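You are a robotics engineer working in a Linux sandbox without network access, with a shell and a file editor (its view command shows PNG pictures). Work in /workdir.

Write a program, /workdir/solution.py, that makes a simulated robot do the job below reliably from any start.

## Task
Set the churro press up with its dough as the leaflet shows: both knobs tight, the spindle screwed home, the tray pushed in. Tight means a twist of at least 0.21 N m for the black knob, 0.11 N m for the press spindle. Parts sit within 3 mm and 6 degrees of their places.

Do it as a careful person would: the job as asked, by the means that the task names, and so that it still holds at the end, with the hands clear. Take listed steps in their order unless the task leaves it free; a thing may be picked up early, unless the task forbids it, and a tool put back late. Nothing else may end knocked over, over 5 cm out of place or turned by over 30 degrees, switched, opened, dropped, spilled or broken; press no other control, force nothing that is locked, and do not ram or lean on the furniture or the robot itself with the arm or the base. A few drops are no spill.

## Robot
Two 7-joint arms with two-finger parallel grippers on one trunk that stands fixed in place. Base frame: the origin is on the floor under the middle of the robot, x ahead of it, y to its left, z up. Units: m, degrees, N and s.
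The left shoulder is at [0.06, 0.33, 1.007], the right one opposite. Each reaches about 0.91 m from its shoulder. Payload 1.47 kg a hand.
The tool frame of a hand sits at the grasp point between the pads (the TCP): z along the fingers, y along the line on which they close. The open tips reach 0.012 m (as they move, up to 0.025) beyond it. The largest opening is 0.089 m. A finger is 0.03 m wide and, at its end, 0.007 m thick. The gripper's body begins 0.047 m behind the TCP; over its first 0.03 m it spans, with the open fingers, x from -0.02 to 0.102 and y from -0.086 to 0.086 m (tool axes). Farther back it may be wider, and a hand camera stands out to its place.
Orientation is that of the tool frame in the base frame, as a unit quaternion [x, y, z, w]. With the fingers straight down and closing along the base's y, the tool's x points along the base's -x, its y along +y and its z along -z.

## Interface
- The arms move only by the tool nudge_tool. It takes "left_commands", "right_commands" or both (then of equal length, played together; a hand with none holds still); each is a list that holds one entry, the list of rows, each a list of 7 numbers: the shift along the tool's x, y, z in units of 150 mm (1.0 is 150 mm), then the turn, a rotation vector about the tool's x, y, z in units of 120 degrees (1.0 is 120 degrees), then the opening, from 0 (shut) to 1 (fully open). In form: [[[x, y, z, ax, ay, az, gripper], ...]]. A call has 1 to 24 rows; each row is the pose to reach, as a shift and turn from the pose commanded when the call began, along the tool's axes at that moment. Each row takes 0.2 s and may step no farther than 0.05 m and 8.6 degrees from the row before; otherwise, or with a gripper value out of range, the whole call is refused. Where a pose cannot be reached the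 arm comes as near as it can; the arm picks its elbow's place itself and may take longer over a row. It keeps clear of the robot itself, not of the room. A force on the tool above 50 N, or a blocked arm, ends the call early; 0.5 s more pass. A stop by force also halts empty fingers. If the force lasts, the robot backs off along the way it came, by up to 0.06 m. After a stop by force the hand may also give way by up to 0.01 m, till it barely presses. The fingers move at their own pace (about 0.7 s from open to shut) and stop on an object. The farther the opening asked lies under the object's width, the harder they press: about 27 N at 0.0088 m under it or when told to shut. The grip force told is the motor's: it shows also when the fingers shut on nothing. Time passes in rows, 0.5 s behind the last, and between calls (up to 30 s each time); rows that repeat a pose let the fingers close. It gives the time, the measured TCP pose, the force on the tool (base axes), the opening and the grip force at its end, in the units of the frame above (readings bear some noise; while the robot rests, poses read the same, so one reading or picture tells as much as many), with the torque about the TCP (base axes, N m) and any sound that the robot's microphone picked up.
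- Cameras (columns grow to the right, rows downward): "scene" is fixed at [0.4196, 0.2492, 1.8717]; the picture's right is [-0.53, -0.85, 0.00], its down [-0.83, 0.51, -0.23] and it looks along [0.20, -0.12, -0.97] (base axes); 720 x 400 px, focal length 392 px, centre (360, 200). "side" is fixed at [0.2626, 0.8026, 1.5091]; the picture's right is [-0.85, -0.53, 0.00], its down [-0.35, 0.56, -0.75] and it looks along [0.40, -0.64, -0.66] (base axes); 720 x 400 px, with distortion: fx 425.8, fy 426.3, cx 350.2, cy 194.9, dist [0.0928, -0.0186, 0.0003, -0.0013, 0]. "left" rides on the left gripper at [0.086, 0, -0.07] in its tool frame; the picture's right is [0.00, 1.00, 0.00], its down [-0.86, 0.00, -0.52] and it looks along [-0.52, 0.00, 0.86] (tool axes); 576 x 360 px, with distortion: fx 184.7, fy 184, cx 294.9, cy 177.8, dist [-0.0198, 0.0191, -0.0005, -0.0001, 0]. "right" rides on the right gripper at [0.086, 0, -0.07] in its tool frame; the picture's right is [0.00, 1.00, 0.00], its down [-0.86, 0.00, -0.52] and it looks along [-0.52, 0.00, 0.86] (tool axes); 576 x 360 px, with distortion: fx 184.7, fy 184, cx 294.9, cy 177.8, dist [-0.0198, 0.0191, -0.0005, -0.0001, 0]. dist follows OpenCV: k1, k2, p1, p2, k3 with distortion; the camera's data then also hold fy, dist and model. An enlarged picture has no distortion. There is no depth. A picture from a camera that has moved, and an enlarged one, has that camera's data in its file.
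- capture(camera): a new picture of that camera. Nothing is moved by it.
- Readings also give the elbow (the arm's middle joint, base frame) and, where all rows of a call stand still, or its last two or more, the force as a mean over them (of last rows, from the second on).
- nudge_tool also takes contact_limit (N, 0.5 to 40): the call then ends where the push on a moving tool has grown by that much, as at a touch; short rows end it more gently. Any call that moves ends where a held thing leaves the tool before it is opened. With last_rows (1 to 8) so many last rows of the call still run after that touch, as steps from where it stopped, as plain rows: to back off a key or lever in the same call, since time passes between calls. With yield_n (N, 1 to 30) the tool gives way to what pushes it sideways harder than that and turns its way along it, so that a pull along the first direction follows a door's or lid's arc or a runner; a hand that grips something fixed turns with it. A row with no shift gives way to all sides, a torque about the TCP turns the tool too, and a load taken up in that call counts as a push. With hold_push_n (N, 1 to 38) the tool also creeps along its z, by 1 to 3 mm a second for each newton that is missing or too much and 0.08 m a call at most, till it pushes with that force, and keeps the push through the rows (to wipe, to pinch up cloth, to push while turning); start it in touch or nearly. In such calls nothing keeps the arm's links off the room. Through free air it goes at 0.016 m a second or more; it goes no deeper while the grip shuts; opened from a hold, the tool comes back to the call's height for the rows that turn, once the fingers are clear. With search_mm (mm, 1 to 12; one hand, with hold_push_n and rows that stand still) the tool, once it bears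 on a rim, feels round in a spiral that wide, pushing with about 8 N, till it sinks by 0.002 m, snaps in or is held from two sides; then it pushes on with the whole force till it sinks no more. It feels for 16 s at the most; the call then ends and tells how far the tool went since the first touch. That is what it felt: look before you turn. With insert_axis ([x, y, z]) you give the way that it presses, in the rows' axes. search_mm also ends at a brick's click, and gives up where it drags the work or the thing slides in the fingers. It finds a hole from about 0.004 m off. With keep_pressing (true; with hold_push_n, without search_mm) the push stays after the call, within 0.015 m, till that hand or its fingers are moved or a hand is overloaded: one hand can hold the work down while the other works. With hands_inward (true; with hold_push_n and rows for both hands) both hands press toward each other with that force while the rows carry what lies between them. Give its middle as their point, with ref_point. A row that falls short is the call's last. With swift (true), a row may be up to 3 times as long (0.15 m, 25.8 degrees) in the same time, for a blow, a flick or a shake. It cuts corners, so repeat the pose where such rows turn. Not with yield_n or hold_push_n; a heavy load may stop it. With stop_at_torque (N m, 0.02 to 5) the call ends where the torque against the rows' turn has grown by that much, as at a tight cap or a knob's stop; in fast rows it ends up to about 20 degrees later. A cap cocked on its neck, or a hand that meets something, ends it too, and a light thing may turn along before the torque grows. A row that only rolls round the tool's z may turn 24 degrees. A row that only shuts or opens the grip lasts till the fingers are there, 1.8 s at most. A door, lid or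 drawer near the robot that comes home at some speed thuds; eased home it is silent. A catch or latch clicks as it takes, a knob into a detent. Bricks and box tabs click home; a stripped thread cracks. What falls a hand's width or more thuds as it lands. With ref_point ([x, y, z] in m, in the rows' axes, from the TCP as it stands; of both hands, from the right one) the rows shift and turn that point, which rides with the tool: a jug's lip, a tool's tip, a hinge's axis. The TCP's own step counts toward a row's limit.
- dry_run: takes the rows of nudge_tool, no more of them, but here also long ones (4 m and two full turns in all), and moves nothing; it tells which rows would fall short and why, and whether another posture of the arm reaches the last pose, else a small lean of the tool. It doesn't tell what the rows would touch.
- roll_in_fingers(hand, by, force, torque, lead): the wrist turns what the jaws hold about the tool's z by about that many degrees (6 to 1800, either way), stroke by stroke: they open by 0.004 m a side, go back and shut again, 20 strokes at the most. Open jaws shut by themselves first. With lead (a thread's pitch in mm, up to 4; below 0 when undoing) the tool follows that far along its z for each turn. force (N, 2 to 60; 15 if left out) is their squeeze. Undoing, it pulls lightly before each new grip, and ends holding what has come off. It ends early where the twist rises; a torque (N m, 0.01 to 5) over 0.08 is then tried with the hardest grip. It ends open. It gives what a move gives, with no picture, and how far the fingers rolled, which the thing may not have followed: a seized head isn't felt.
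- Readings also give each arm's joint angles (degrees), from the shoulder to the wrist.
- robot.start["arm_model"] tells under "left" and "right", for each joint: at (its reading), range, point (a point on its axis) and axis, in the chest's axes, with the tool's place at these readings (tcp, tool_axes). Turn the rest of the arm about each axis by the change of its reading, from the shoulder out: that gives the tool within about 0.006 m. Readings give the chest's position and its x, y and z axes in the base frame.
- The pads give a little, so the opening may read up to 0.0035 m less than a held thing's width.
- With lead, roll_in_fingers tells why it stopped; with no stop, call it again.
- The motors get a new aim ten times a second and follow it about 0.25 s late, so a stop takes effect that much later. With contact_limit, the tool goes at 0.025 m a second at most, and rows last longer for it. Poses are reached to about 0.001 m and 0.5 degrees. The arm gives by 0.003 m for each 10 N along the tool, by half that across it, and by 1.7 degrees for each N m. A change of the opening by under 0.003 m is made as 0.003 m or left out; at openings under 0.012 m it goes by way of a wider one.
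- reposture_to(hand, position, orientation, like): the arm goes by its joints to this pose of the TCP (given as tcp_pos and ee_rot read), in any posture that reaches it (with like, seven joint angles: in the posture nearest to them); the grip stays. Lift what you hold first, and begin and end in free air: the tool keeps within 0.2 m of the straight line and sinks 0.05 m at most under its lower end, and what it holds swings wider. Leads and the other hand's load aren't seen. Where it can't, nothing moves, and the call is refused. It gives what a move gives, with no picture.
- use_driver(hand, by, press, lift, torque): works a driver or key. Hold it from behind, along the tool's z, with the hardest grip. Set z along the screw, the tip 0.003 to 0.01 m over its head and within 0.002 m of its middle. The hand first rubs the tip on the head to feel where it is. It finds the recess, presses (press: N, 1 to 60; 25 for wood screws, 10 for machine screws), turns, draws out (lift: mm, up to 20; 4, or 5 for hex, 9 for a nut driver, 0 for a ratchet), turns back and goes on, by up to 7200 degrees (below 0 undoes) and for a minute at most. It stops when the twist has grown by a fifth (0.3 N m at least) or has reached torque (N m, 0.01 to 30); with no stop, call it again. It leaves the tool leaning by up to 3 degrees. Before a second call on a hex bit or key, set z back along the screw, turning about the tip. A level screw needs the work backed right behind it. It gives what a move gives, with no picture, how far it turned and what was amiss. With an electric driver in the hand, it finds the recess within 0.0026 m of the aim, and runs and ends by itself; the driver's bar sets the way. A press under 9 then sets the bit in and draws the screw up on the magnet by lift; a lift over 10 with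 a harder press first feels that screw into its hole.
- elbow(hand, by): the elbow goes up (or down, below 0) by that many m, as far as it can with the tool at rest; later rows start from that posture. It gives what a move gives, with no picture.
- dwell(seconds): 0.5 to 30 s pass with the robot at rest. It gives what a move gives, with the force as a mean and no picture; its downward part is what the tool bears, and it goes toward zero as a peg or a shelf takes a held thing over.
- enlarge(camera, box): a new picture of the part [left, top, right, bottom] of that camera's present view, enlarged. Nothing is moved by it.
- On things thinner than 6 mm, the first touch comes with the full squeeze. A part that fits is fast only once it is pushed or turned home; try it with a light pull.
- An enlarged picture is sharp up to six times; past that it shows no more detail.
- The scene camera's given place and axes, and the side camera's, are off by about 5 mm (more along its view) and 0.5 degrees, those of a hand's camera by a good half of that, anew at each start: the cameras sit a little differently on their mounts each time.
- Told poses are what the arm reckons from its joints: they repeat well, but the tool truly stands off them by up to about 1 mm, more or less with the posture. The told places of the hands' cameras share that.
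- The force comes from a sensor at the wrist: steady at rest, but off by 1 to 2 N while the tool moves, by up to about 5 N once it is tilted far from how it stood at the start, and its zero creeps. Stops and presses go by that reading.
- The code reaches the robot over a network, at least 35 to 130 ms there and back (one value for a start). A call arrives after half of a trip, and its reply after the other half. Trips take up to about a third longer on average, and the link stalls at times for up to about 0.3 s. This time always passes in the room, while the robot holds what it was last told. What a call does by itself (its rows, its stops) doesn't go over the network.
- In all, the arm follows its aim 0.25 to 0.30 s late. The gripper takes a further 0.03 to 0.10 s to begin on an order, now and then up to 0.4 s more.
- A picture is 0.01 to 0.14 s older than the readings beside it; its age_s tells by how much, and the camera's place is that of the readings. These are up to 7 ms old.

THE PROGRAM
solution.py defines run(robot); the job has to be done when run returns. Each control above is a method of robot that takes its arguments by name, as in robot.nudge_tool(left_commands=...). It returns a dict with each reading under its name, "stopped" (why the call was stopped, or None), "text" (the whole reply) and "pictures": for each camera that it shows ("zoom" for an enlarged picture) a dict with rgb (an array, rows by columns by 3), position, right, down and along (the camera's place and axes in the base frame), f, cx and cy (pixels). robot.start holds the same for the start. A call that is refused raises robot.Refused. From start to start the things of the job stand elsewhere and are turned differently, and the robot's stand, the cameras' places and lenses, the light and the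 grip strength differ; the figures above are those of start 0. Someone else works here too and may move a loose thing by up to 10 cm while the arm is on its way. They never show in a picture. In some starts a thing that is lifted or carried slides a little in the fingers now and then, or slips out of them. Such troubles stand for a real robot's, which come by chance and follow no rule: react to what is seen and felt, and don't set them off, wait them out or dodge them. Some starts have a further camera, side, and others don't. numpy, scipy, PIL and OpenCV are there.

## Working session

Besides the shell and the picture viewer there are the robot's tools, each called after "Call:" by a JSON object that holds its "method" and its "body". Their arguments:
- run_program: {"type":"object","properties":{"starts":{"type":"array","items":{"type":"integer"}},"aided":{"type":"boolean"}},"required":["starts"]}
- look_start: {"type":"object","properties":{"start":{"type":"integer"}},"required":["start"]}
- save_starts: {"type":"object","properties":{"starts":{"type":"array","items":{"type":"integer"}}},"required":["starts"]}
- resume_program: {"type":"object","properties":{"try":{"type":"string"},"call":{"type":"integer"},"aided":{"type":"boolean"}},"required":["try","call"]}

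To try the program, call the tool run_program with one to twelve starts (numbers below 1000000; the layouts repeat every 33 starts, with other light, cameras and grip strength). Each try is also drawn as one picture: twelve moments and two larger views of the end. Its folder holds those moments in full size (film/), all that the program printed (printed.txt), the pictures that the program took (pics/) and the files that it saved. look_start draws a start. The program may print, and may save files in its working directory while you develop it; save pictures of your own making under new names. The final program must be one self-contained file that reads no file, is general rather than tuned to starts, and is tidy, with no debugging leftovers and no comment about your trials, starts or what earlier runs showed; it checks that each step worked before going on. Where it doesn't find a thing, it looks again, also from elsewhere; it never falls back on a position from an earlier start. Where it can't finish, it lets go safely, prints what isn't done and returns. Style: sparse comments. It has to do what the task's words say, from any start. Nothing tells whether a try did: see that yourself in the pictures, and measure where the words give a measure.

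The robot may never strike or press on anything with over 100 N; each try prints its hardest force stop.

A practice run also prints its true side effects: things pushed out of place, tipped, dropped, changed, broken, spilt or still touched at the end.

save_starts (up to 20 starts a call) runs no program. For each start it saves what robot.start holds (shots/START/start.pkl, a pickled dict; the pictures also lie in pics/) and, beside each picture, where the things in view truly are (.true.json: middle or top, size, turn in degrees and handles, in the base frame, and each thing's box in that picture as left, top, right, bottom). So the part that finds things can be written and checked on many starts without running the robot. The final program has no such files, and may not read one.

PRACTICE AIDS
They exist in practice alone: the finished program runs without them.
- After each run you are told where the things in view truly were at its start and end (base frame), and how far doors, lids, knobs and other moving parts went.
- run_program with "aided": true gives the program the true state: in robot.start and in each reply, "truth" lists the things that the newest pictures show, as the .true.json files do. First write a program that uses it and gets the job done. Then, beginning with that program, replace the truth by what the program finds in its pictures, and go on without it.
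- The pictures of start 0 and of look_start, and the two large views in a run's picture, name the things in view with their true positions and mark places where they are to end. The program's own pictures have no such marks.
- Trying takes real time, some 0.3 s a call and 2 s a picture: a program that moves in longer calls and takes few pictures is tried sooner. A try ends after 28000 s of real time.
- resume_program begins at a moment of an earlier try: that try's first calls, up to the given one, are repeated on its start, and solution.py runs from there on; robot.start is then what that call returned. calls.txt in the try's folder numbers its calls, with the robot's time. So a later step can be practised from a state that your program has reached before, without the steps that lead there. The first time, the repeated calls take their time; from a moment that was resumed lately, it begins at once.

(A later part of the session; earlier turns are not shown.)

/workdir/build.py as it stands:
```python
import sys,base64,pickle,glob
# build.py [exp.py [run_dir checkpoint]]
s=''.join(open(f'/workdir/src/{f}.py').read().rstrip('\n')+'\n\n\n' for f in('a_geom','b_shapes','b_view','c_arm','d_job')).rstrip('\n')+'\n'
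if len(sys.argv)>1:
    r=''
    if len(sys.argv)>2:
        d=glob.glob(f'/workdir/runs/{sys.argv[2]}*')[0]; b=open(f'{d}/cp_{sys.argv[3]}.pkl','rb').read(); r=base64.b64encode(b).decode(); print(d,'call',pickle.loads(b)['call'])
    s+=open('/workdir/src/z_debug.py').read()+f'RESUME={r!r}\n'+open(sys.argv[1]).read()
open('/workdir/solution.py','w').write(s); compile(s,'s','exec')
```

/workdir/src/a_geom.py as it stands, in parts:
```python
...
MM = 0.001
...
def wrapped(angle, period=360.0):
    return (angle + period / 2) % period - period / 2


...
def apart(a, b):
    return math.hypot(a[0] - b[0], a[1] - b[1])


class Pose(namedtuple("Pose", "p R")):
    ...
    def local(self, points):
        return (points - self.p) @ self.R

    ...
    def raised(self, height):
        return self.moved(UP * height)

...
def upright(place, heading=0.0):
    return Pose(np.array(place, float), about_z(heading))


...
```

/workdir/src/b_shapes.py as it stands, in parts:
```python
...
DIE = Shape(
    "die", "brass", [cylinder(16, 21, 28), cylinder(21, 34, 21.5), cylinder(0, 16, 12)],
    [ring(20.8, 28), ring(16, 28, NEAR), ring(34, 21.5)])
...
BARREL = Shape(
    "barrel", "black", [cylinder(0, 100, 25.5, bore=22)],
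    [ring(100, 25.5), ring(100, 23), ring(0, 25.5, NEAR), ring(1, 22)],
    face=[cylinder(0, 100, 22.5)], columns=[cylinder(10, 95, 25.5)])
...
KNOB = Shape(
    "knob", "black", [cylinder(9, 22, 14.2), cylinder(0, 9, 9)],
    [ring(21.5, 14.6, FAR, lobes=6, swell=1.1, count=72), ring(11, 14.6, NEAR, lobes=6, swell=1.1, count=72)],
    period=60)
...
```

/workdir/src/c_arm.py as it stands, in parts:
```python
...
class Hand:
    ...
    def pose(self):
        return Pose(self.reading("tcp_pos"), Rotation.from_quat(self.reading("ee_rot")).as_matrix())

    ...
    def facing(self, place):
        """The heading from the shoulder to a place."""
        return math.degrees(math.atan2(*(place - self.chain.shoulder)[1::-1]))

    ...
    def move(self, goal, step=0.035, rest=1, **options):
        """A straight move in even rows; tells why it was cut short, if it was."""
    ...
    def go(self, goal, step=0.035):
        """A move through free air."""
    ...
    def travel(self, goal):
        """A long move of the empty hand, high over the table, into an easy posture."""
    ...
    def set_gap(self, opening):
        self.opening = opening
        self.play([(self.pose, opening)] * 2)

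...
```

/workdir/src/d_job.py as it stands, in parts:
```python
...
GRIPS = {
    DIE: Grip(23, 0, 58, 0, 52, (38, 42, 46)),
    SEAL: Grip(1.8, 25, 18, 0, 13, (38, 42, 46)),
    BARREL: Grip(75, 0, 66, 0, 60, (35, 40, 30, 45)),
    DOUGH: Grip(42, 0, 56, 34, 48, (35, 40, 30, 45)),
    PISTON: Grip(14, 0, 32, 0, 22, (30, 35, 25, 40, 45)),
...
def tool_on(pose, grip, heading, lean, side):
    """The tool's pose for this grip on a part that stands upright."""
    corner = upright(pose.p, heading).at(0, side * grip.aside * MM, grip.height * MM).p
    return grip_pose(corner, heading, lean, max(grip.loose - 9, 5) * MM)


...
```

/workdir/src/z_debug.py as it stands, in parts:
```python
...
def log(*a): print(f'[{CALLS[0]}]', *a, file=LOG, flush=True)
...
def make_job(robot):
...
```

Call:
{"method": "run_program", "body": {"starts": [0,1,2,3,4,5,6,7], "aided": true}}

```text
start 0: the program ran to its end; ended at 79 s after 22 calls; force stops 0; side effects: churro piston is still touched; churro knob1 is still touched; picture: runs/018_start0/film.png
truly, at the start (base frame, m): press stand middle [0.705, 0.122, 0.84], turned -89.0 degrees; star die middle [0.681, 0.407, 0.771], turned -95.0 degrees; barrel seal middle [0.686, 0.546, 0.742], turned -106.0 degrees; press barrel middle [0.558, 0.255, 0.79], turned -105.0 degrees; chilled dough middle [0.648, -0.345, 0.773], turned -51.0 degrees; press piston middle [0.549, 0.428, 0.755], turned -65.0 degrees; press yoke middle [0.819, -0.208, 0.753], turned -113.0 degrees; catch tray middle [0.659, -0.055, 0.75], turned -79.0 degrees; black knob middle [0.576, -0.218, 0.751], turned -83.0 degrees; black knob middle [0.644, -0.191, 0.751], turned -83.0 degrees; press spindle middle [0.673, 0.307, 0.796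], turned -95.0 degrees; dough dish middle [0.648, -0.345, 0.743], turned -51.0 degrees
truly, at the end (base frame, m): press stand middle [0.705, 0.122, 0.84], turned -89.0 degrees; star die middle [0.681, 0.407, 0.771], turned -95.0 degrees; barrel seal middle [0.686, 0.546, 0.742], turned -106.0 degrees; press barrel middle [0.558, 0.255, 0.79], turned -105.0 degrees; chilled dough middle [0.648, -0.345, 0.773], turned -51.0 degrees; press piston middle [0.55, 0.428, 0.844], turned -68.0 degrees; press yoke middle [0.819, -0.208, 0.753], turned -113.0 degrees; catch tray middle [0.659, -0.055, 0.75], turned -79.0 degrees; black knob middle [0.576, -0.218, 0.846], turned -83.0 degrees; black knob middle [0.644, -0.191, 0.751], turned -83.0 degrees; press spindle middle [0.673, 0.307, 0.796], turned -95.0 degrees; dough dish middle [0.648, -0.345, 0.743], turned -51.0 degrees; parts block middle [0.677, 0.357, 0.755], turned -95.0 degrees; leaflet middle [0.983, 0.381, 0.873], turned -88.0 degrees

start 1: the program ran to its end; ended at 63 s after 22 calls; force stops 0; side effects: churro piston is still touched; picture: runs/018_start1/film.png
truly, at the start (base frame, m): press stand middle [0.655, 0.079, 0.84], turned -89.0 degrees; star die middle [0.739, 0.473, 0.771], turned -82.0 degrees; barrel seal middle [0.591, 0.555, 0.742], turned -57.0 degrees; press barrel middle [0.71, 0.228, 0.79], turned -110.0 degrees; chilled dough middle [0.643, -0.315, 0.773], turned -123.0 degrees; press piston middle [0.569, 0.423, 0.755], turned -67.0 degrees; press yoke middle [0.792, -0.14, 0.753], turned -86.0 degrees; catch tray middle [0.64, -0.089, 0.75], turned -86.0 degrees; black knob middle [0.689, -0.214, 0.751], turned -117.0 degrees; black knob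 middle [0.538, -0.2, 0.751], turned -85.0 degrees; press spindle middle [0.753, 0.374, 0.796], turned -82.0 degrees; dough dish middle [0.643, -0.315, 0.743], turned -123.0 degrees
truly, at the end (base frame, m): press stand middle [0.655, 0.079, 0.84], turned -89.0 degrees; star die middle [0.739, 0.473, 0.771], turned -82.0 degrees; barrel seal middle [0.591, 0.555, 0.742], turned -57.0 degrees; press barrel middle [0.71, 0.228, 0.79], turned -110.0 degrees; chilled dough middle [0.643, -0.315, 0.773], turned -123.0 degrees; press piston middle [0.57, 0.423, 0.855], turned -68.0 degrees; press yoke middle [0.792, -0.14, 0.753], turned -86.0 degrees; catch tray middle [0.64, -0.089, 0.75], turned -86.0 degrees; black knob middle [0.738, -0.239, 0.751], turned -114.0 degrees; black knob middle [0.538, -0.2, 0.751], turned -85.0 degrees; press spindle middle [0.753, 0.374, 0.796], turned -82.0 degrees; dough dish middle [0.643, -0.315, 0.743], turned -123.0 degrees; parts block middle [0.746, 0.424, 0.755], turned -82.0 degrees

start 2: the program ran to its end; ended at 64 s after 22 calls; force stops 0; side effects: churro piston is still touched; churro knob1 is still touched; picture: runs/018_start2/film.png
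truly, at the start (base frame, m): press stand middle [0.656, 0.078, 0.84], turned -84.0 degrees; star die middle [0.834, 0.429, 0.771], turned -104.0 degrees; barrel seal middle [0.689, 0.536, 0.742], turned -58.0 degrees; press barrel middle [0.62, 0.275, 0.79], turned -69.0 degrees; chilled dough middle [0.607, -0.294, 0.773], turned -99.0 degrees; press piston middle [0.7, 0.412, 0.755], turned -92.0 degrees; press yoke middle [0.74, -0.238, 0.753], turned -81.0 degrees; catch tray middle [0.619, -0.089, 0.75], turned -93.0 degrees; black knob middle [0.576, -0.195, 0.751], turned -62.0 degrees; black knob middle [0.659, -0.176, 0.751], turned -98.0 degrees; press spindle middle [0.809, 0.332, 0.796], turned -104.0 degrees
truly, at the end (base frame, m): press stand middle [0.656, 0.078, 0.84], turned -84.0 degrees; star die middle [0.834, 0.429, 0.771], turned -104.0 degrees; barrel seal middle [0.689, 0.536, 0.742], turned -58.0 degrees; press barrel middle [0.62, 0.275, 0.79], turned -69.0 degrees; chilled dough middle [0.607, -0.294, 0.773], turned -99.0 degrees; press piston middle [0.7, 0.412, 0.855], turned -92.0 degrees; press yoke middle [0.74, -0.238, 0.753], turned -81.0 degrees; catch tray middle [0.619, -0.089, 0.75], turned -93.0 degrees; black knob middle [0.576, -0.195, 0.851], turned -61.0 degrees; black knob middle [0.659, -0.176, 0.751], turned -98.0 degrees; press spindle middle [0.809, 0.332, 0.796], turned -104.0 degrees; dough dish middle [0.607, -0.294, 0.743], turned -99.0 degrees; parts block middle [0.821, 0.381, 0.755], turned -104.0 degrees; leaflet middle [0.996, 0.288, 0.873], turned -91.0 degrees

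start 3: the program ran to its end; ended at 69 s after 22 calls; force stops 0; side effects: churro piston is still touched; churro knob1 is still touched; picture: runs/018_start3/film.png
truly, at the start (base frame, m): press stand middle [0.663, 0.096, 0.84], turned -94.0 degrees; star die middle [0.744, 0.372, 0.771], turned -72.0 degrees; barrel seal middle [0.571, 0.476, 0.742], turned -78.0 degrees; press barrel middle [0.575, 0.327, 0.79], turned -112.0 degrees; chilled dough middle [0.584, -0.279, 0.773], turned -56.0 degrees; press piston middle [0.647, 0.429, 0.755], turned -113.0 degrees; press yoke middle [0.739, -0.223, 0.753], turned -118.0 degrees; catch tray middle [0.702, -0.08, 0.75], turned -85.0 degrees; black knob middle [0.55, -0.125, 0.751], turned -82.0 degrees; black knob middle [0.63, -0.176, 0.751], turned -94.0 degrees; press spindle middle [0.775, 0.277, 0.796], turned -72.0 degrees; dough dish middle [0.584, -0.279, 0.743], turned -56.0 degrees
truly, at the end (base frame, m): press stand middle [0.663, 0.096, 0.84], turned -94.0 degrees; star die middle [0.744, 0.372, 0.771], turned -72.0 degrees; barrel seal middle [0.571, 0.476, 0.742], turned -78.0 degrees; press barrel middle [0.575, 0.327, 0.79], turned -112.0 degrees; chilled dough middle [0.584, -0.279, 0.773], turned -56.0 degrees; press piston middle [0.648, 0.429, 0.855], turned -113.0 degrees; press yoke middle [0.739, -0.223, 0.753], turned -118.0 degrees; catch tray middle [0.702, -0.08, 0.75], turned -85.0 degrees; black knob middle [0.549, -0.126, 0.85], turned -83.0 degrees; black knob middle [0.63, -0.176, 0.751], turned -94.0 degrees; press spindle middle [0.775, 0.277, 0.796], turned -72.0 degrees; parts block middle [0.759, 0.325, 0.755], turned -72.0 degrees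; dough dish middle [0.584, -0.279, 0.743], turned -56.0 degrees; leaflet middle [1.038, 0.243, 0.873], turned -83.0 degrees

start 4: the program ran to its end; ended at 77 s after 22 calls; force stops 0; side effects: churro piston is still touched; churro knob1 is still touched; picture: runs/018_start4/film.png
truly, at the start (base frame, m): press stand middle [0.686, 0.117, 0.84], turned -117.0 degrees; star die middle [0.759, 0.487, 0.771], turned -102.0 degrees; barrel seal middle [0.546, 0.417, 0.742], turned -93.0 degrees; press barrel middle [0.622, 0.287, 0.79], turned -77.0 degrees; chilled dough middle [0.677, -0.293, 0.773], turned -114.0 degrees; press piston middle [0.646, 0.412, 0.755], turned -71.0 degrees; press yoke middle [0.794, -0.205, 0.753], turned -75.0 degrees; catch tray middle [0.64, -0.083, 0.75], turned -98.0 degrees; black knob middle [0.583, -0.199, 0.751], turned -72.0 degrees; black knob middle [0.695, -0.179, 0.751], turned -97.0 degrees; press spindle middle [0.737, 0.39, 0.796], turned -102.0 degrees; dough dish middle [0.677, -0.293, 0.743], turned -114.0 degrees
truly, at the end (base frame, m): press stand middle [0.686, 0.117, 0.84], turned -117.0 degrees; star die middle [0.759, 0.487, 0.771], turned -102.0 degrees; barrel seal middle [0.546, 0.417, 0.742], turned -93.0 degrees; press barrel middle [0.622, 0.287, 0.79], turned -77.0 degrees; chilled dough middle [0.677, -0.293, 0.773], turned -114.0 degrees; press piston middle [0.646, 0.413, 0.844], turned -72.0 degrees; press yoke middle [0.794, -0.205, 0.753], turned -75.0 degrees; catch tray middle [0.64, -0.083, 0.75], turned -98.0 degrees; black knob middle [0.583, -0.198, 0.844], turned -72.0 degrees; black knob middle [0.695, -0.179, 0.751], turned -97.0 degrees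; press spindle middle [0.737, 0.39, 0.796], turned -102.0 degrees; parts block middle [0.748, 0.439, 0.755], turned -102.0 degrees; dough dish middle [0.677, -0.293, 0.743], turned -114.0 degrees; leaflet middle [0.953, 0.381, 0.873], turned -81.0 degrees

start 5: the program ran to its end; ended at 69 s after 22 calls; force stops 0; side effects: churro knob1 is still touched; picture: runs/018_start5/film.png
truly, at the start (base frame, m): press stand middle [0.64, 0.111, 0.84], turned -65.0 degrees; star die middle [0.687, 0.482, 0.771], turned -56.0 degrees; barrel seal middle [0.568, 0.49, 0.742], turned -95.0 degrees; press barrel middle [0.563, 0.316, 0.79], turned -102.0 degrees; chilled dough middle [0.691, -0.327, 0.773], turned -111.0 degrees; press piston middle [0.543, 0.399, 0.755], turned -90.0 degrees; press yoke middle [0.797, -0.142, 0.753], turned -95.0 degrees; catch tray middle [0.643, -0.094, 0.75], turned -79.0 degrees; black knob middle [0.574, -0.203, 0.751], turned -68.0 degrees; black knob middle [0.644, -0.196, 0.751], turned -94.0 degrees; press spindle middle [0.742, 0.399, 0.796], turned -56.0 degrees; dough dish middle [0.691, -0.327, 0.743], turned -111.0 degrees
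truly, at the end (base frame, m): press stand middle [0.64, 0.111, 0.84], turned -65.0 degrees; star die middle [0.687, 0.482, 0.771], turned -56.0 degrees; barrel seal middle [0.568, 0.49, 0.742], turned -95.0 degrees; press barrel middle [0.563, 0.316, 0.79], turned -102.0 degrees; chilled dough middle [0.691, -0.327, 0.773], turned -111.0 degrees; press piston middle [0.596, 0.372, 0.755], turned -89.0 degrees; press yoke middle [0.797, -0.142, 0.753], turned -95.0 degrees; catch tray middle [0.643, -0.094, 0.75], turned -79.0 degrees; black knob middle [0.575, -0.202, 0.851], turned -68.0 degrees; black knob middle [0.644, -0.196, 0.751], turned -94.0 degrees; press spindle middle [0.742, 0.399, 0.796], turned -56.0 degrees; dough dish middle [0.691, -0.327, 0.743], turned -111.0 degrees; parts block middle [0.715, 0.441, 0.755], turned -56.0 degrees

start 6: the program ran to its end; ended at 63 s after 22 calls; force stops 0; side effects: churro piston is still touched; picture: runs/018_start6/film.png
truly, at the start (base frame, m): press stand middle [0.7, 0.09, 0.84], turned -103.0 degrees; star die middle [0.728, 0.486, 0.771], turned -110.0 degrees; barrel seal middle [0.561, 0.457, 0.742], turned -119.0 degrees; press barrel middle [0.668, 0.267, 0.79], turned -103.0 degrees; chilled dough middle [0.595, -0.319, 0.773], turned -107.0 degrees; press piston middle [0.566, 0.314, 0.755], turned -98.0 degrees; press yoke middle [0.738, -0.253, 0.753], turned -113.0 degrees; catch tray middle [0.756, -0.105, 0.75], turned -83.0 degrees; black knob middle [0.571, -0.103, 0.751], turned -79.0 degrees; black knob middle [0.579, -0.177, 0.751], turned -85.0 degrees; press spindle middle [0.693, 0.392, 0.796], turned -110.0 degrees; parts block middle [0.71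, 0.439, 0.755], turned -110.0 degrees
truly, at the end (base frame, m): press stand middle [0.7, 0.09, 0.84], turned -103.0 degrees; star die middle [0.728, 0.486, 0.771], turned -110.0 degrees; barrel seal middle [0.561, 0.457, 0.742], turned -119.0 degrees; press barrel middle [0.668, 0.267, 0.79], turned -103.0 degrees; chilled dough middle [0.595, -0.319, 0.773], turned -107.0 degrees; press piston middle [0.566, 0.314, 0.95], turned -99.0 degrees; press yoke middle [0.738, -0.253, 0.753], turned -113.0 degrees; catch tray middle [0.756, -0.105, 0.75], turned -83.0 degrees; black knob middle [0.718, -0.04, 0.753], turned 100.0 degrees; black knob middle [0.579, -0.177, 0.751], turned -85.0 degrees; press spindle middle [0.693, 0.392, 0.796], turned -110.0 degrees; parts block middle [0.71, 0.439, 0.755], turned -110.0 degrees; dough dish middle [0.595, -0.319, 0.743], turned -107.0 degrees; leaflet middle [0.909, 0.449, 0.873], turned -93.0 degrees

start 7: the program ran to its end; ended at 83 s after 22 calls; force stops 0; side effects: churro piston is still touched; churro knob1 is still touched; picture: runs/018_start7/film.png
truly, at the start (base frame, m): press stand middle [0.707, 0.13, 0.84], turned -98.0 degrees; star die middle [0.679, 0.464, 0.771], turned -77.0 degrees; barrel seal middle [0.68, 0.563, 0.742], turned -90.0 degrees; press barrel middle [0.563, 0.29, 0.79], turned -78.0 degrees; chilled dough middle [0.622, -0.292, 0.773], turned -88.0 degrees; press piston middle [0.584, 0.414, 0.755], turned -93.0 degrees; press yoke middle [0.745, -0.266, 0.753], turned -58.0 degrees; catch tray middle [0.683, -0.057, 0.75], turned -94.0 degrees; black knob middle [0.56, -0.15, 0.751], turned -129.0 degrees; black knob middle [0.564, -0.211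, 0.751], turned -91.0 degrees; press spindle middle [0.702, 0.367, 0.796], turned -77.0 degrees; dough dish middle [0.622, -0.292, 0.743], turned -88.0 degrees; parts block middle [0.69, 0.415, 0.755], turned -77.0 degrees
truly, at the end (base frame, m): press stand middle [0.707, 0.13, 0.84], turned -98.0 degrees; star die middle [0.679, 0.464, 0.771], turned -77.0 degrees; barrel seal middle [0.68, 0.563, 0.742], turned -90.0 degrees; press barrel middle [0.563, 0.29, 0.79], turned -78.0 degrees; chilled dough middle [0.622, -0.292, 0.773], turned -88.0 degrees; press piston middle [0.585, 0.415, 0.855], turned -93.0 degrees; press yoke middle [0.745, -0.266, 0.753], turned -58.0 degrees; catch tray middle [0.683, -0.057, 0.75], turned -94.0 degrees; black knob middle [0.561, -0.149, 0.853], turned -128.0 degrees; black knob middle [0.564, -0.211, 0.751], turned -91.0 degrees; press spindle middle [0.702, 0.367, 0.796], turned -77.0 degrees; parts block middle [0.69, 0.415, 0.755], turned -77.0 degrees; dough dish middle [0.622, -0.292, 0.743], turned -88.0 degrees
```

```bash
cd /workdir; for d in runs/018*; do echo $d $(grep -A5 RES $d/log.txt | sed 's/array//g'); done
```

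```text
runs/018_start0 [22] RES [(0.0157, 0.0299), ([-16., -0., 28.]), ([-10., -0., 20.]), {}, ([-21., 0., 33.]), ([-13., 0., 23.])]
runs/018_start1 [22] RES [(0.0156, 0.0), ([-15., 1., 24.]), [], {'right': 0}, ([-14., 0., 25.]), []]
runs/018_start2 [22] RES [(0.0157, 0.0301), ([-14., 1., 25.]), ([-11., 1., 20.]), {}, ([-15., 0., 25.]), ([-10., 0., 19.])]
runs/018_start3 [22] RES [(0.0157, 0.0301), ([-15., 0., 25.]), ([-10., 1., 20.]), {}, ([-14., -0., 24.]), ([-12., 1., 20.])]
runs/018_start4 [22] RES [(0.0156, 0.03), ([-14., 0., 24.]), ([-10., 0., 19.]), {}, ([-22., -0., 32.]), ([-15., -1., 26.])]
runs/018_start5 [22] RES [(0.0, 0.03), [], ([-11., 0., 20.]), {'left': 0}, [], ([-11., -0., 20.])]
runs/018_start6 [22] RES [(0.0158, 0.0299), ([-15., 1., 25.]), ([-11., 0., 20.]), {'right': 2}, ([-15., 0., 24.]), []]
runs/018_start7 [22] RES [(0.0156, 0.03), ([-15., 0., 25.]), ([-9., -0., 19.]), {}, ([-15., -0., 24.]), ([-9., -0., 19.])]
```

```bash
cd /workdir && cat > e9.py <<'EOF'
def run(robot):
    job=make_job(robot); T=robot.start['truth']; R=job.robot
    def items(n): return [t for t in T if t['name']==n]
    def grab(h,t,shape):
        g=GRIPS[shape]; pose=upright([*t['centre'][:2],t['foot_top_z'][0]],t['yaw']+90)
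        head=h.facing(pose.p); head+=wrapped(pose.heading-head,60)*(shape is KNOB)
        goal=tool_on(pose,g,head,40,1); h.opening=g.wide*MM
        h.travel(goal.raised(0.2)); h.go(goal.raised(0.04)); h.move(goal,step=0.01); h.set_gap(0)
    last={}
    def rel(h,name,tag):
        r=R.enlarge(camera=h.side,box=[240,130,336,190]) if tag=='first' else h.state
        c=[(h.pose.R@h.pose.local(np.array(t['centre']))/MM,t['tilt']) for t in r['truth'] if t['name']==name and apart(t['centre'],h.pose.p)<0.06 and abs(t['centre'][2]-h.pose.p[2])<0.06]
        if h.gap<0.004: log('RES',name,tag,'t',r['clock'],'LOST',h.state['text'].count('thud')); return False
        if c and (name not in last or np.linalg.norm(last[name]-c[0][0])>1.8):
            last[name]=c[0][0]; log('RES',name,tag,'t',r['clock'],c[0][0].round(0),c[0][1])
        return True
    try:
        for h,n,shape in ((job.left,'press barrel',BARREL),(job.right,'black knob',KNOB),(job.left,'star die',DIE)):
            grab(h,items(n)[0],shape); rel(h,n,'first'); home=h.pose
            h.move(home.raised(0.03),step=0.01); ok=rel(h,n,'lift')
            for i in range(24):
                if not ok: break
                if i%4==3: h.state=R.dwell(seconds=3); tag='rest'
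                else: h.move(home.raised([0.15,0.09,0.03][i%4]),step=0.025); tag='move%d'%(i%4)
                ok=rel(h,n,f'{i}{tag}')
            if ok: h.move(home,step=0.004,contact_limit=5)
            h.set_gap(GRIPS[shape].wide*MM); h.go(home.raised(0.2))
    except Exception: log('RES',traceback.format_exc()[-300:])
EOF
python3 build.py e9.py
```

```text
(no output)
```

Call:
{"method": "run_program", "body": {"starts": [0,4,6,8,10], "aided": true}}

```text
start 0: the program ran to its end; ended at 9 s after 5 calls; force stops 0; side effects: churro barrel is still touched; picture: runs/019_start0/film.png
truly, at the start (base frame, m): press stand middle [0.705, 0.122, 0.84], turned -89.0 degrees; star die middle [0.681, 0.407, 0.771], turned -95.0 degrees; barrel seal middle [0.686, 0.546, 0.742], turned -106.0 degrees; press barrel middle [0.558, 0.255, 0.79], turned -105.0 degrees; chilled dough middle [0.648, -0.345, 0.773], turned -51.0 degrees; press piston middle [0.549, 0.428, 0.755], turned -65.0 degrees; press yoke middle [0.819, -0.208, 0.753], turned -113.0 degrees; catch tray middle [0.659, -0.055, 0.75], turned -79.0 degrees; black knob middle [0.576, -0.218, 0.751], turned -83.0 degrees; black knob middle [0.644, -0.191, 0.751], turned -83.0 degrees; press spindle middle [0.673, 0.307, 0.796], turned -95.0 degrees; dough dish middle [0.648, -0.345, 0.743], turned -51.0 degrees
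truly, at the end (base frame, m): press stand middle [0.705, 0.122, 0.84], turned -89.0 degrees; star die middle [0.681, 0.407, 0.771], turned -95.0 degrees; barrel seal middle [0.686, 0.546, 0.742], turned -106.0 degrees; press barrel middle [0.558, 0.255, 0.79], turned -105.0 degrees; chilled dough middle [0.648, -0.345, 0.773], turned -51.0 degrees; press piston middle [0.549, 0.428, 0.755], turned -65.0 degrees; press yoke middle [0.819, -0.208, 0.753], turned -113.0 degrees; catch tray middle [0.659, -0.055, 0.75], turned -79.0 degrees; black knob middle [0.576, -0.218, 0.751], turned -83.0 degrees; black knob middle [0.644, -0.191, 0.751], turned -83.0 degrees; press spindle middle [0.673, 0.307, 0.796], turned -95.0 degrees; parts block middle [0.677, 0.357, 0.755], turned -95.0 degrees; dough dish middle [0.648, -0.345, 0.743], turned -51.0 degrees; leaflet middle [0.983, 0.381, 0.873], turned -88.0 degrees

start 4: the program ran to its end; ended at 9 s after 5 calls; force stops 0; side effects: churro barrel is still touched; picture: runs/019_start4/film.png
truly, at the start (base frame, m): press stand middle [0.686, 0.117, 0.84], turned -117.0 degrees; star die middle [0.759, 0.487, 0.771], turned -102.0 degrees; barrel seal middle [0.546, 0.417, 0.742], turned -93.0 degrees; press barrel middle [0.622, 0.287, 0.79], turned -77.0 degrees; chilled dough middle [0.677, -0.293, 0.773], turned -114.0 degrees; press piston middle [0.646, 0.412, 0.755], turned -71.0 degrees; press yoke middle [0.794, -0.205, 0.753], turned -75.0 degrees; catch tray middle [0.64, -0.083, 0.75], turned -98.0 degrees; black knob middle [0.583, -0.199, 0.751], turned -72.0 degrees; black knob middle [0.695, -0.179, 0.751], turned -97.0 degrees; press spindle middle [0.737, 0.39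, 0.796], turned -102.0 degrees; dough dish middle [0.677, -0.293, 0.743], turned -114.0 degrees
truly, at the end (base frame, m): press stand middle [0.686, 0.117, 0.84], turned -117.0 degrees; star die middle [0.759, 0.487, 0.771], turned -102.0 degrees; barrel seal middle [0.546, 0.417, 0.742], turned -93.0 degrees; press barrel middle [0.622, 0.287, 0.79], turned -77.0 degrees; chilled dough middle [0.677, -0.293, 0.773], turned -114.0 degrees; press piston middle [0.646, 0.412, 0.755], turned -71.0 degrees; press yoke middle [0.794, -0.205, 0.753], turned -75.0 degrees; catch tray middle [0.64, -0.083, 0.75], turned -98.0 degrees; black knob middle [0.583, -0.199, 0.751], turned -72.0 degrees; black knob middle [0.695, -0.179, 0.751], turned -97.0 degrees; press spindle middle [0.737, 0.39, 0.796], turned -102.0 degrees; parts block middle [0.748, 0.439, 0.755], turned -102.0 degrees; leaflet middle [0.953, 0.381, 0.873], turned -81.0 degrees; dough dish middle [0.677, -0.293, 0.743], turned -114.0 degrees

start 6: the program ran to its end; ended at 10 s after 5 calls; force stops 0; side effects: none; picture: runs/019_start6/film.png
truly, at the start (base frame, m): press stand middle [0.7, 0.09, 0.84], turned -103.0 degrees; star die middle [0.728, 0.486, 0.771], turned -110.0 degrees; barrel seal middle [0.561, 0.457, 0.742], turned -119.0 degrees; press barrel middle [0.668, 0.267, 0.79], turned -103.0 degrees; chilled dough middle [0.595, -0.319, 0.773], turned -107.0 degrees; press piston middle [0.566, 0.314, 0.755], turned -98.0 degrees; press yoke middle [0.738, -0.253, 0.753], turned -113.0 degrees; catch tray middle [0.756, -0.105, 0.75], turned -83.0 degrees; black knob middle [0.571, -0.103, 0.751], turned -79.0 degrees; black knob middle [0.579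, -0.177, 0.751], turned -85.0 degrees; press spindle middle [0.693, 0.392, 0.796], turned -110.0 degrees; parts block middle [0.71, 0.439, 0.755], turned -110.0 degrees
truly, at the end (base frame, m): press stand middle [0.7, 0.09, 0.84], turned -103.0 degrees; star die middle [0.728, 0.486, 0.771], turned -110.0 degrees; barrel seal middle [0.561, 0.457, 0.742], turned -119.0 degrees; press barrel middle [0.723, 0.23, 0.79], turned -103.0 degrees; chilled dough middle [0.595, -0.319, 0.773], turned -107.0 degrees; press piston middle [0.566, 0.314, 0.755], turned -98.0 degrees; press yoke middle [0.738, -0.253, 0.753], turned -113.0 degrees; catch tray middle [0.756, -0.105, 0.75], turned -83.0 degrees; black knob middle [0.571, -0.103, 0.751], turned -79.0 degrees; black knob middle [0.579, -0.177, 0.751], turned -85.0 degrees; press spindle middle [0.693, 0.392, 0.796], turned -110.0 degrees; parts block middle [0.71, 0.439, 0.755], turned -110.0 degrees; leaflet middle [0.909, 0.449, 0.873], turned -93.0 degrees

start 8: the program ran to its end; ended at 9 s after 5 calls; force stops 0; side effects: churro barrel is still touched; picture: runs/019_start8/film.png
truly, at the start (base frame, m): press stand middle [0.68, 0.145, 0.84], turned -86.0 degrees; star die middle [0.71, 0.479, 0.771], turned -80.0 degrees; barrel seal middle [0.621, 0.495, 0.742], turned -89.0 degrees; press barrel middle [0.602, 0.317, 0.79], turned -102.0 degrees; chilled dough middle [0.602, -0.303, 0.773], turned -99.0 degrees; press piston middle [0.615, 0.398, 0.755], turned -95.0 degrees; press yoke middle [0.717, -0.233, 0.753], turned -74.0 degrees; catch tray middle [0.63, -0.051, 0.75], turned -81.0 degrees; black knob middle [0.547, -0.203, 0.751], turned -79.0 degrees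; black knob middle [0.612, -0.139, 0.751], turned -106.0 degrees; press spindle middle [0.728, 0.381, 0.796], turned -80.0 degrees; dough dish middle [0.602, -0.303, 0.743], turned -99.0 degrees
truly, at the end (base frame, m): press stand middle [0.68, 0.145, 0.84], turned -86.0 degrees; star die middle [0.71, 0.479, 0.771], turned -80.0 degrees; barrel seal middle [0.621, 0.495, 0.742], turned -89.0 degrees; press barrel middle [0.603, 0.317, 0.79], turned -102.0 degrees; chilled dough middle [0.602, -0.303, 0.773], turned -99.0 degrees; press piston middle [0.615, 0.398, 0.755], turned -95.0 degrees; press yoke middle [0.717, -0.233, 0.753], turned -74.0 degrees; catch tray middle [0.63, -0.051, 0.75], turned -81.0 degrees; black knob middle [0.547, -0.203, 0.751], turned -79.0 degrees; black knob middle [0.612, -0.139, 0.751], turned -106.0 degrees; press spindle middle [0.728, 0.381, 0.796], turned -80.0 degrees; parts block middle [0.719, 0.43, 0.755], turned -80.0 degrees; dough dish middle [0.602, -0.303, 0.743], turned -99.0 degrees; leaflet middle [1.03, 0.396, 0.873], turned -73.0 degrees

start 10: the program ran to its end; ended at 9 s after 5 calls; force stops 0; side effects: churro barrel is still touched; picture: runs/019_start10/film.png
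truly, at the start (base frame, m): press stand middle [0.655, 0.106, 0.84], turned -65.0 degrees; star die middle [0.723, 0.389, 0.771], turned -105.0 degrees; barrel seal middle [0.679, 0.528, 0.742], turned -66.0 degrees; press barrel middle [0.568, 0.306, 0.79], turned -75.0 degrees; chilled dough middle [0.631, -0.275, 0.773], turned -120.0 degrees; press piston middle [0.576, 0.438, 0.755], turned -95.0 degrees; press yoke middle [0.755, -0.213, 0.753], turned -89.0 degrees; catch tray middle [0.623, -0.107, 0.75], turned -89.0 degrees; black knob middle [0.568, -0.181, 0.751], turned -92.0 degrees; black knob middle [0.618, -0.184, 0.751], turned -90.0 degrees; press spindle middle [0.697, 0.292, 0.796], turned -105.0 degrees; dough dish middle [0.631, -0.275, 0.743], turned -120.0 degrees
truly, at the end (base frame, m): press stand middle [0.655, 0.106, 0.84], turned -65.0 degrees; star die middle [0.723, 0.389, 0.771], turned -105.0 degrees; barrel seal middle [0.679, 0.528, 0.742], turned -66.0 degrees; press barrel middle [0.568, 0.306, 0.79], turned -75.0 degrees; chilled dough middle [0.631, -0.275, 0.773], turned -120.0 degrees; press piston middle [0.576, 0.438, 0.755], turned -95.0 degrees; press yoke middle [0.755, -0.213, 0.753], turned -89.0 degrees; catch tray middle [0.623, -0.107, 0.75], turned -89.0 degrees; black knob middle [0.568, -0.181, 0.751], turned -92.0 degrees; black knob middle [0.618, -0.184, 0.751], turned -90.0 degrees; press spindle middle [0.697, 0.292, 0.796], turned -105.0 degrees; parts block middle [0.71, 0.34, 0.755], turned -105.0 degrees; dough dish middle [0.631, -0.275, 0.743], turned -120.0 degrees; leaflet middle [0.937, 0.463, 0.873], turned -75.0 degrees
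```

```bash
cd /workdir; for d in runs/019*; do echo $d; grep RES $d/log.txt | sed 's/.*RES//' | tr '\n' '|'; echo; done
```

```text
runs/019_start0
 (h,items(n)[0],shape); rel(h,n,'first'); home=h.pose|',name,tag,'t',r['clock'],c[0][0].round(0),c[0][1])|
runs/019_start10
 (h,items(n)[0],shape); rel(h,n,'first'); home=h.pose|',name,tag,'t',r['clock'],c[0][0].round(0),c[0][1])|
runs/019_start4
 (h,items(n)[0],shape); rel(h,n,'first'); home=h.pose|',name,tag,'t',r['clock'],c[0][0].round(0),c[0][1])|
runs/019_start6
 pe); rel(h,n,'first'); home=h.pose|',name,tag,'t',r['clock'],'LOST',h.state['text'].count('thud')); return False|
runs/019_start8
 (h,items(n)[0],shape); rel(h,n,'first'); home=h.pose|',name,tag,'t',r['clock'],c[0][0].round(0),c[0][1])|
```

```bash
cd /workdir && sed -i "s/r\['clock'\]/r.get('clock')/g" e9.py && python3 build.py e9.py
```

```text
(no output)
```

Call:
{"method": "run_program", "body": {"starts": [0,4,6,8,10], "aided": true}}

```text
start 0: the program ran to its end; ended at 200 s after 99 calls; force stops 0; side effects: none; picture: runs/020_start0/film.png
truly, at the start (base frame, m): press stand middle [0.705, 0.122, 0.84], turned -89.0 degrees; star die middle [0.681, 0.407, 0.771], turned -95.0 degrees; barrel seal middle [0.686, 0.546, 0.742], turned -106.0 degrees; press barrel middle [0.558, 0.255, 0.79], turned -105.0 degrees; chilled dough middle [0.648, -0.345, 0.773], turned -51.0 degrees; press piston middle [0.549, 0.428, 0.755], turned -65.0 degrees; press yoke middle [0.819, -0.208, 0.753], turned -113.0 degrees; catch tray middle [0.659, -0.055, 0.75], turned -79.0 degrees; black knob middle [0.576, -0.218, 0.751], turned -83.0 degrees; black knob middle [0.644, -0.191, 0.751], turned -83.0 degrees; press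 spindle middle [0.673, 0.307, 0.796], turned -95.0 degrees; dough dish middle [0.648, -0.345, 0.743], turned -51.0 degrees
truly, at the end (base frame, m): press stand middle [0.705, 0.122, 0.84], turned -89.0 degrees; star die middle [0.682, 0.407, 0.771], turned -94.0 degrees; barrel seal middle [0.686, 0.546, 0.742], turned -106.0 degrees; press barrel middle [0.559, 0.255, 0.79], turned -105.0 degrees; chilled dough middle [0.648, -0.345, 0.773], turned -51.0 degrees; press piston middle [0.549, 0.428, 0.755], turned -65.0 degrees; press yoke middle [0.819, -0.208, 0.753], turned -113.0 degrees; catch tray middle [0.659, -0.055, 0.75], turned -79.0 degrees; black knob middle [0.577, -0.218, 0.751], turned -83.0 degrees; black knob middle [0.644, -0.191, 0.751], turned -83.0 degrees; press spindle middle [0.673, 0.307, 0.796], turned -95.0 degrees; parts block middle [0.677, 0.357, 0.755], turned -95.0 degrees; dough dish middle [0.648, -0.345, 0.743], turned -51.0 degrees; leaflet middle [0.983, 0.381, 0.873], turned -88.0 degrees

start 4: the program ran to its end; ended at 98 s after 49 calls; force stops 0; side effects: none; picture: runs/020_start4/film.png
truly, at the start (base frame, m): press stand middle [0.686, 0.117, 0.84], turned -117.0 degrees; star die middle [0.759, 0.487, 0.771], turned -102.0 degrees; barrel seal middle [0.546, 0.417, 0.742], turned -93.0 degrees; press barrel middle [0.622, 0.287, 0.79], turned -77.0 degrees; chilled dough middle [0.677, -0.293, 0.773], turned -114.0 degrees; press piston middle [0.646, 0.412, 0.755], turned -71.0 degrees; press yoke middle [0.794, -0.205, 0.753], turned -75.0 degrees; catch tray middle [0.64, -0.083, 0.75], turned -98.0 degrees; black knob middle [0.583, -0.199, 0.751], turned -72.0 degrees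; black knob middle [0.695, -0.179, 0.751], turned -97.0 degrees; press spindle middle [0.737, 0.39, 0.796], turned -102.0 degrees; dough dish middle [0.677, -0.293, 0.743], turned -114.0 degrees
truly, at the end (base frame, m): press stand middle [0.686, 0.117, 0.84], turned -117.0 degrees; star die middle [0.759, 0.49, 0.771], turned -102.0 degrees; barrel seal middle [0.546, 0.417, 0.742], turned -93.0 degrees; press barrel middle [0.574, 0.307, 0.79], turned -77.0 degrees; chilled dough middle [0.677, -0.293, 0.773], turned -114.0 degrees; press piston middle [0.646, 0.412, 0.755], turned -71.0 degrees; press yoke middle [0.794, -0.205, 0.753], turned -75.0 degrees; catch tray middle [0.64, -0.083, 0.75], turned -98.0 degrees; black knob middle [0.582, -0.198, 0.751], turned -72.0 degrees; black knob middle [0.695, -0.179, 0.751], turned -97.0 degrees; press spindle middle [0.736, 0.388, 0.796], turned -103.0 degrees; parts block middle [0.748, 0.44, 0.755], turned -102.0 degrees; dough dish middle [0.677, -0.293, 0.743], turned -114.0 degrees; leaflet middle [0.953, 0.381, 0.873], turned -81.0 degrees

start 6: the program ran to its end; ended at 148 s after 74 calls; force stops 0; side effects: none; picture: runs/020_start6/film.png
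truly, at the start (base frame, m): press stand middle [0.7, 0.09, 0.84], turned -103.0 degrees; star die middle [0.728, 0.486, 0.771], turned -110.0 degrees; barrel seal middle [0.561, 0.457, 0.742], turned -119.0 degrees; press barrel middle [0.668, 0.267, 0.79], turned -103.0 degrees; chilled dough middle [0.595, -0.319, 0.773], turned -107.0 degrees; press piston middle [0.566, 0.314, 0.755], turned -98.0 degrees; press yoke middle [0.738, -0.253, 0.753], turned -113.0 degrees; catch tray middle [0.756, -0.105, 0.75], turned -83.0 degrees; black knob middle [0.571, -0.103, 0.751], turned -79.0 degrees; black knob middle [0.579, -0.177, 0.751], turned -85.0 degrees; press spindle middle [0.693, 0.392, 0.796], turned -110.0 degrees; parts block middle [0.71, 0.439, 0.755], turned -110.0 degrees
truly, at the end (base frame, m): press stand middle [0.7, 0.09, 0.84], turned -103.0 degrees; star die middle [0.731, 0.474, 0.771], turned -112.0 degrees; barrel seal middle [0.561, 0.457, 0.742], turned -119.0 degrees; press barrel middle [0.667, 0.268, 0.79], turned -106.0 degrees; chilled dough middle [0.595, -0.319, 0.773], turned -107.0 degrees; press piston middle [0.566, 0.314, 0.755], turned -98.0 degrees; press yoke middle [0.738, -0.253, 0.753], turned -113.0 degrees; catch tray middle [0.756, -0.105, 0.75], turned -83.0 degrees; black knob middle [0.571, -0.103, 0.751], turned -79.0 degrees; black knob middle [0.579, -0.177, 0.751], turned -85.0 degrees; press spindle middle [0.694, 0.386, 0.796], turned -107.0 degrees; leaflet middle [0.909, 0.449, 0.873], turned -93.0 degrees; parts block middle [0.712, 0.429, 0.755], turned -111.0 degrees; dough dish middle [0.595, -0.319, 0.743], turned -107.0 degrees

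start 8: the program ran to its end; ended at 204 s after 99 calls; force stops 0; side effects: none; picture: runs/020_start8/film.png
truly, at the start (base frame, m): press stand middle [0.68, 0.145, 0.84], turned -86.0 degrees; star die middle [0.71, 0.479, 0.771], turned -80.0 degrees; barrel seal middle [0.621, 0.495, 0.742], turned -89.0 degrees; press barrel middle [0.602, 0.317, 0.79], turned -102.0 degrees; chilled dough middle [0.602, -0.303, 0.773], turned -99.0 degrees; press piston middle [0.615, 0.398, 0.755], turned -95.0 degrees; press yoke middle [0.717, -0.233, 0.753], turned -74.0 degrees; catch tray middle [0.63, -0.051, 0.75], turned -81.0 degrees; black knob middle [0.547, -0.203, 0.751], turned -79.0 degrees; black knob middle [0.612, -0.139, 0.751], turned -106.0 degrees; press spindle middle [0.728, 0.381, 0.796], turned -80.0 degrees; dough dish middle [0.602, -0.303, 0.743], turned -99.0 degrees
truly, at the end (base frame, m): press stand middle [0.68, 0.145, 0.84], turned -86.0 degrees; star die middle [0.71, 0.479, 0.771], turned -80.0 degrees; barrel seal middle [0.621, 0.495, 0.742], turned -89.0 degrees; press barrel middle [0.602, 0.318, 0.79], turned -102.0 degrees; chilled dough middle [0.602, -0.303, 0.773], turned -99.0 degrees; press piston middle [0.615, 0.398, 0.755], turned -95.0 degrees; press yoke middle [0.717, -0.233, 0.753], turned -74.0 degrees; catch tray middle [0.63, -0.051, 0.75], turned -81.0 degrees; black knob middle [0.546, -0.201, 0.751], turned -78.0 degrees; black knob middle [0.612, -0.139, 0.751], turned -106.0 degrees; press spindle middle [0.728, 0.381, 0.796], turned -80.0 degrees; parts block middle [0.719, 0.43, 0.755], turned -80.0 degrees; dough dish middle [0.602, -0.303, 0.743], turned -99.0 degrees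; leaflet middle [1.03, 0.396, 0.873], turned -73.0 degrees

start 10: the program ran to its end; ended at 144 s after 74 calls; force stops 0; side effects: none; picture: runs/020_start10/film.png
truly, at the start (base frame, m): press stand middle [0.655, 0.106, 0.84], turned -65.0 degrees; star die middle [0.723, 0.389, 0.771], turned -105.0 degrees; barrel seal middle [0.679, 0.528, 0.742], turned -66.0 degrees; press barrel middle [0.568, 0.306, 0.79], turned -75.0 degrees; chilled dough middle [0.631, -0.275, 0.773], turned -120.0 degrees; press piston middle [0.576, 0.438, 0.755], turned -95.0 degrees; press yoke middle [0.755, -0.213, 0.753], turned -89.0 degrees; catch tray middle [0.623, -0.107, 0.75], turned -89.0 degrees; black knob middle [0.568, -0.181, 0.751], turned -92.0 degrees; black knob middle [0.618, -0.184, 0.751], turned -90.0 degrees; press spindle middle [0.697, 0.292, 0.796], turned -105.0 degrees; dough dish middle [0.631, -0.275, 0.743], turned -120.0 degrees
truly, at the end (base frame, m): press stand middle [0.655, 0.106, 0.84], turned -65.0 degrees; star die middle [0.725, 0.375, 0.771], turned -106.0 degrees; barrel seal middle [0.679, 0.528, 0.742], turned -66.0 degrees; press barrel middle [0.569, 0.306, 0.79], turned -74.0 degrees; chilled dough middle [0.631, -0.275, 0.773], turned -120.0 degrees; press piston middle [0.576, 0.438, 0.755], turned -95.0 degrees; press yoke middle [0.755, -0.213, 0.753], turned -89.0 degrees; catch tray middle [0.623, -0.109, 0.75], turned -90.0 degrees; black knob middle [0.569, -0.179, 0.751], turned -91.0 degrees; black knob middle [0.618, -0.184, 0.751], turned -90.0 degrees; press spindle middle [0.698, 0.276, 0.796], turned -106.0 degrees; dough dish middle [0.631, -0.275, 0.743], turned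 -120.0 degrees; parts block middle [0.712, 0.328, 0.755], turned -106.0 degrees; leaflet middle [0.937, 0.463, 0.873], turned -75.0 degrees
```

```bash
cd /workdir; for d in runs/020*; do echo $d; grep RES $d/log.txt | sed 's/.*RES//' | tr '\n' '|'; echo; done
```

```text
runs/020_start0
 press barrel first t None [  3.  -1. -52.] 0| black knob first t None [  5.   1. -21.] 0| black knob 12move0 t 105.7 [  5.   0. -23.] 3| star die first t None [  4.   1. -34.] 0| star die 0move0 t 145.5 [  4.   0. -42.] 0|
runs/020_start10
 press barrel first t None [  3.  -1. -52.] 0| black knob first t None [  4.   1. -23.] 2| black knob 4move0 t 86.8 [  3.  -1. -25.] 1| black knob 18move2 t 115.0 [  4.   1. -28.] 4| black knob 21move1 t 121.8 [  4.  -0. -31.] 4| star die first t None LOST 0| star die lift t 140.3 LOST 0|
runs/020_start4
 press barrel first t None LOST 0| press barrel lift t 9.9 LOST 0| black knob first t None [  5.   2. -21.] 0| star die first t None LOST 0| star die lift t 94.3 LOST 0|
runs/020_start6
 press barrel first t None [  3.  -0. -52.] 0| black knob first t None [  5.   1. -20.] 0| star die first t None LOST 0| star die lift t 144.2 LOST 0|
runs/020_start8
 press barrel first t None [  2.   1. -52.] 0| black knob first t None [  5.   2. -21.] 0| black knob 0move0 t 81.5 [  2.   1. -24.] 1| black knob 1move1 t 84.2 [  3.   3. -22.] 0| black knob 8move0 t 99.7 [  2.   3. -24.] 0| black knob 9move1 t 101.5 [  4.   1. -21.] 0| star die first t None [  3.   1. -34.] 0|
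```

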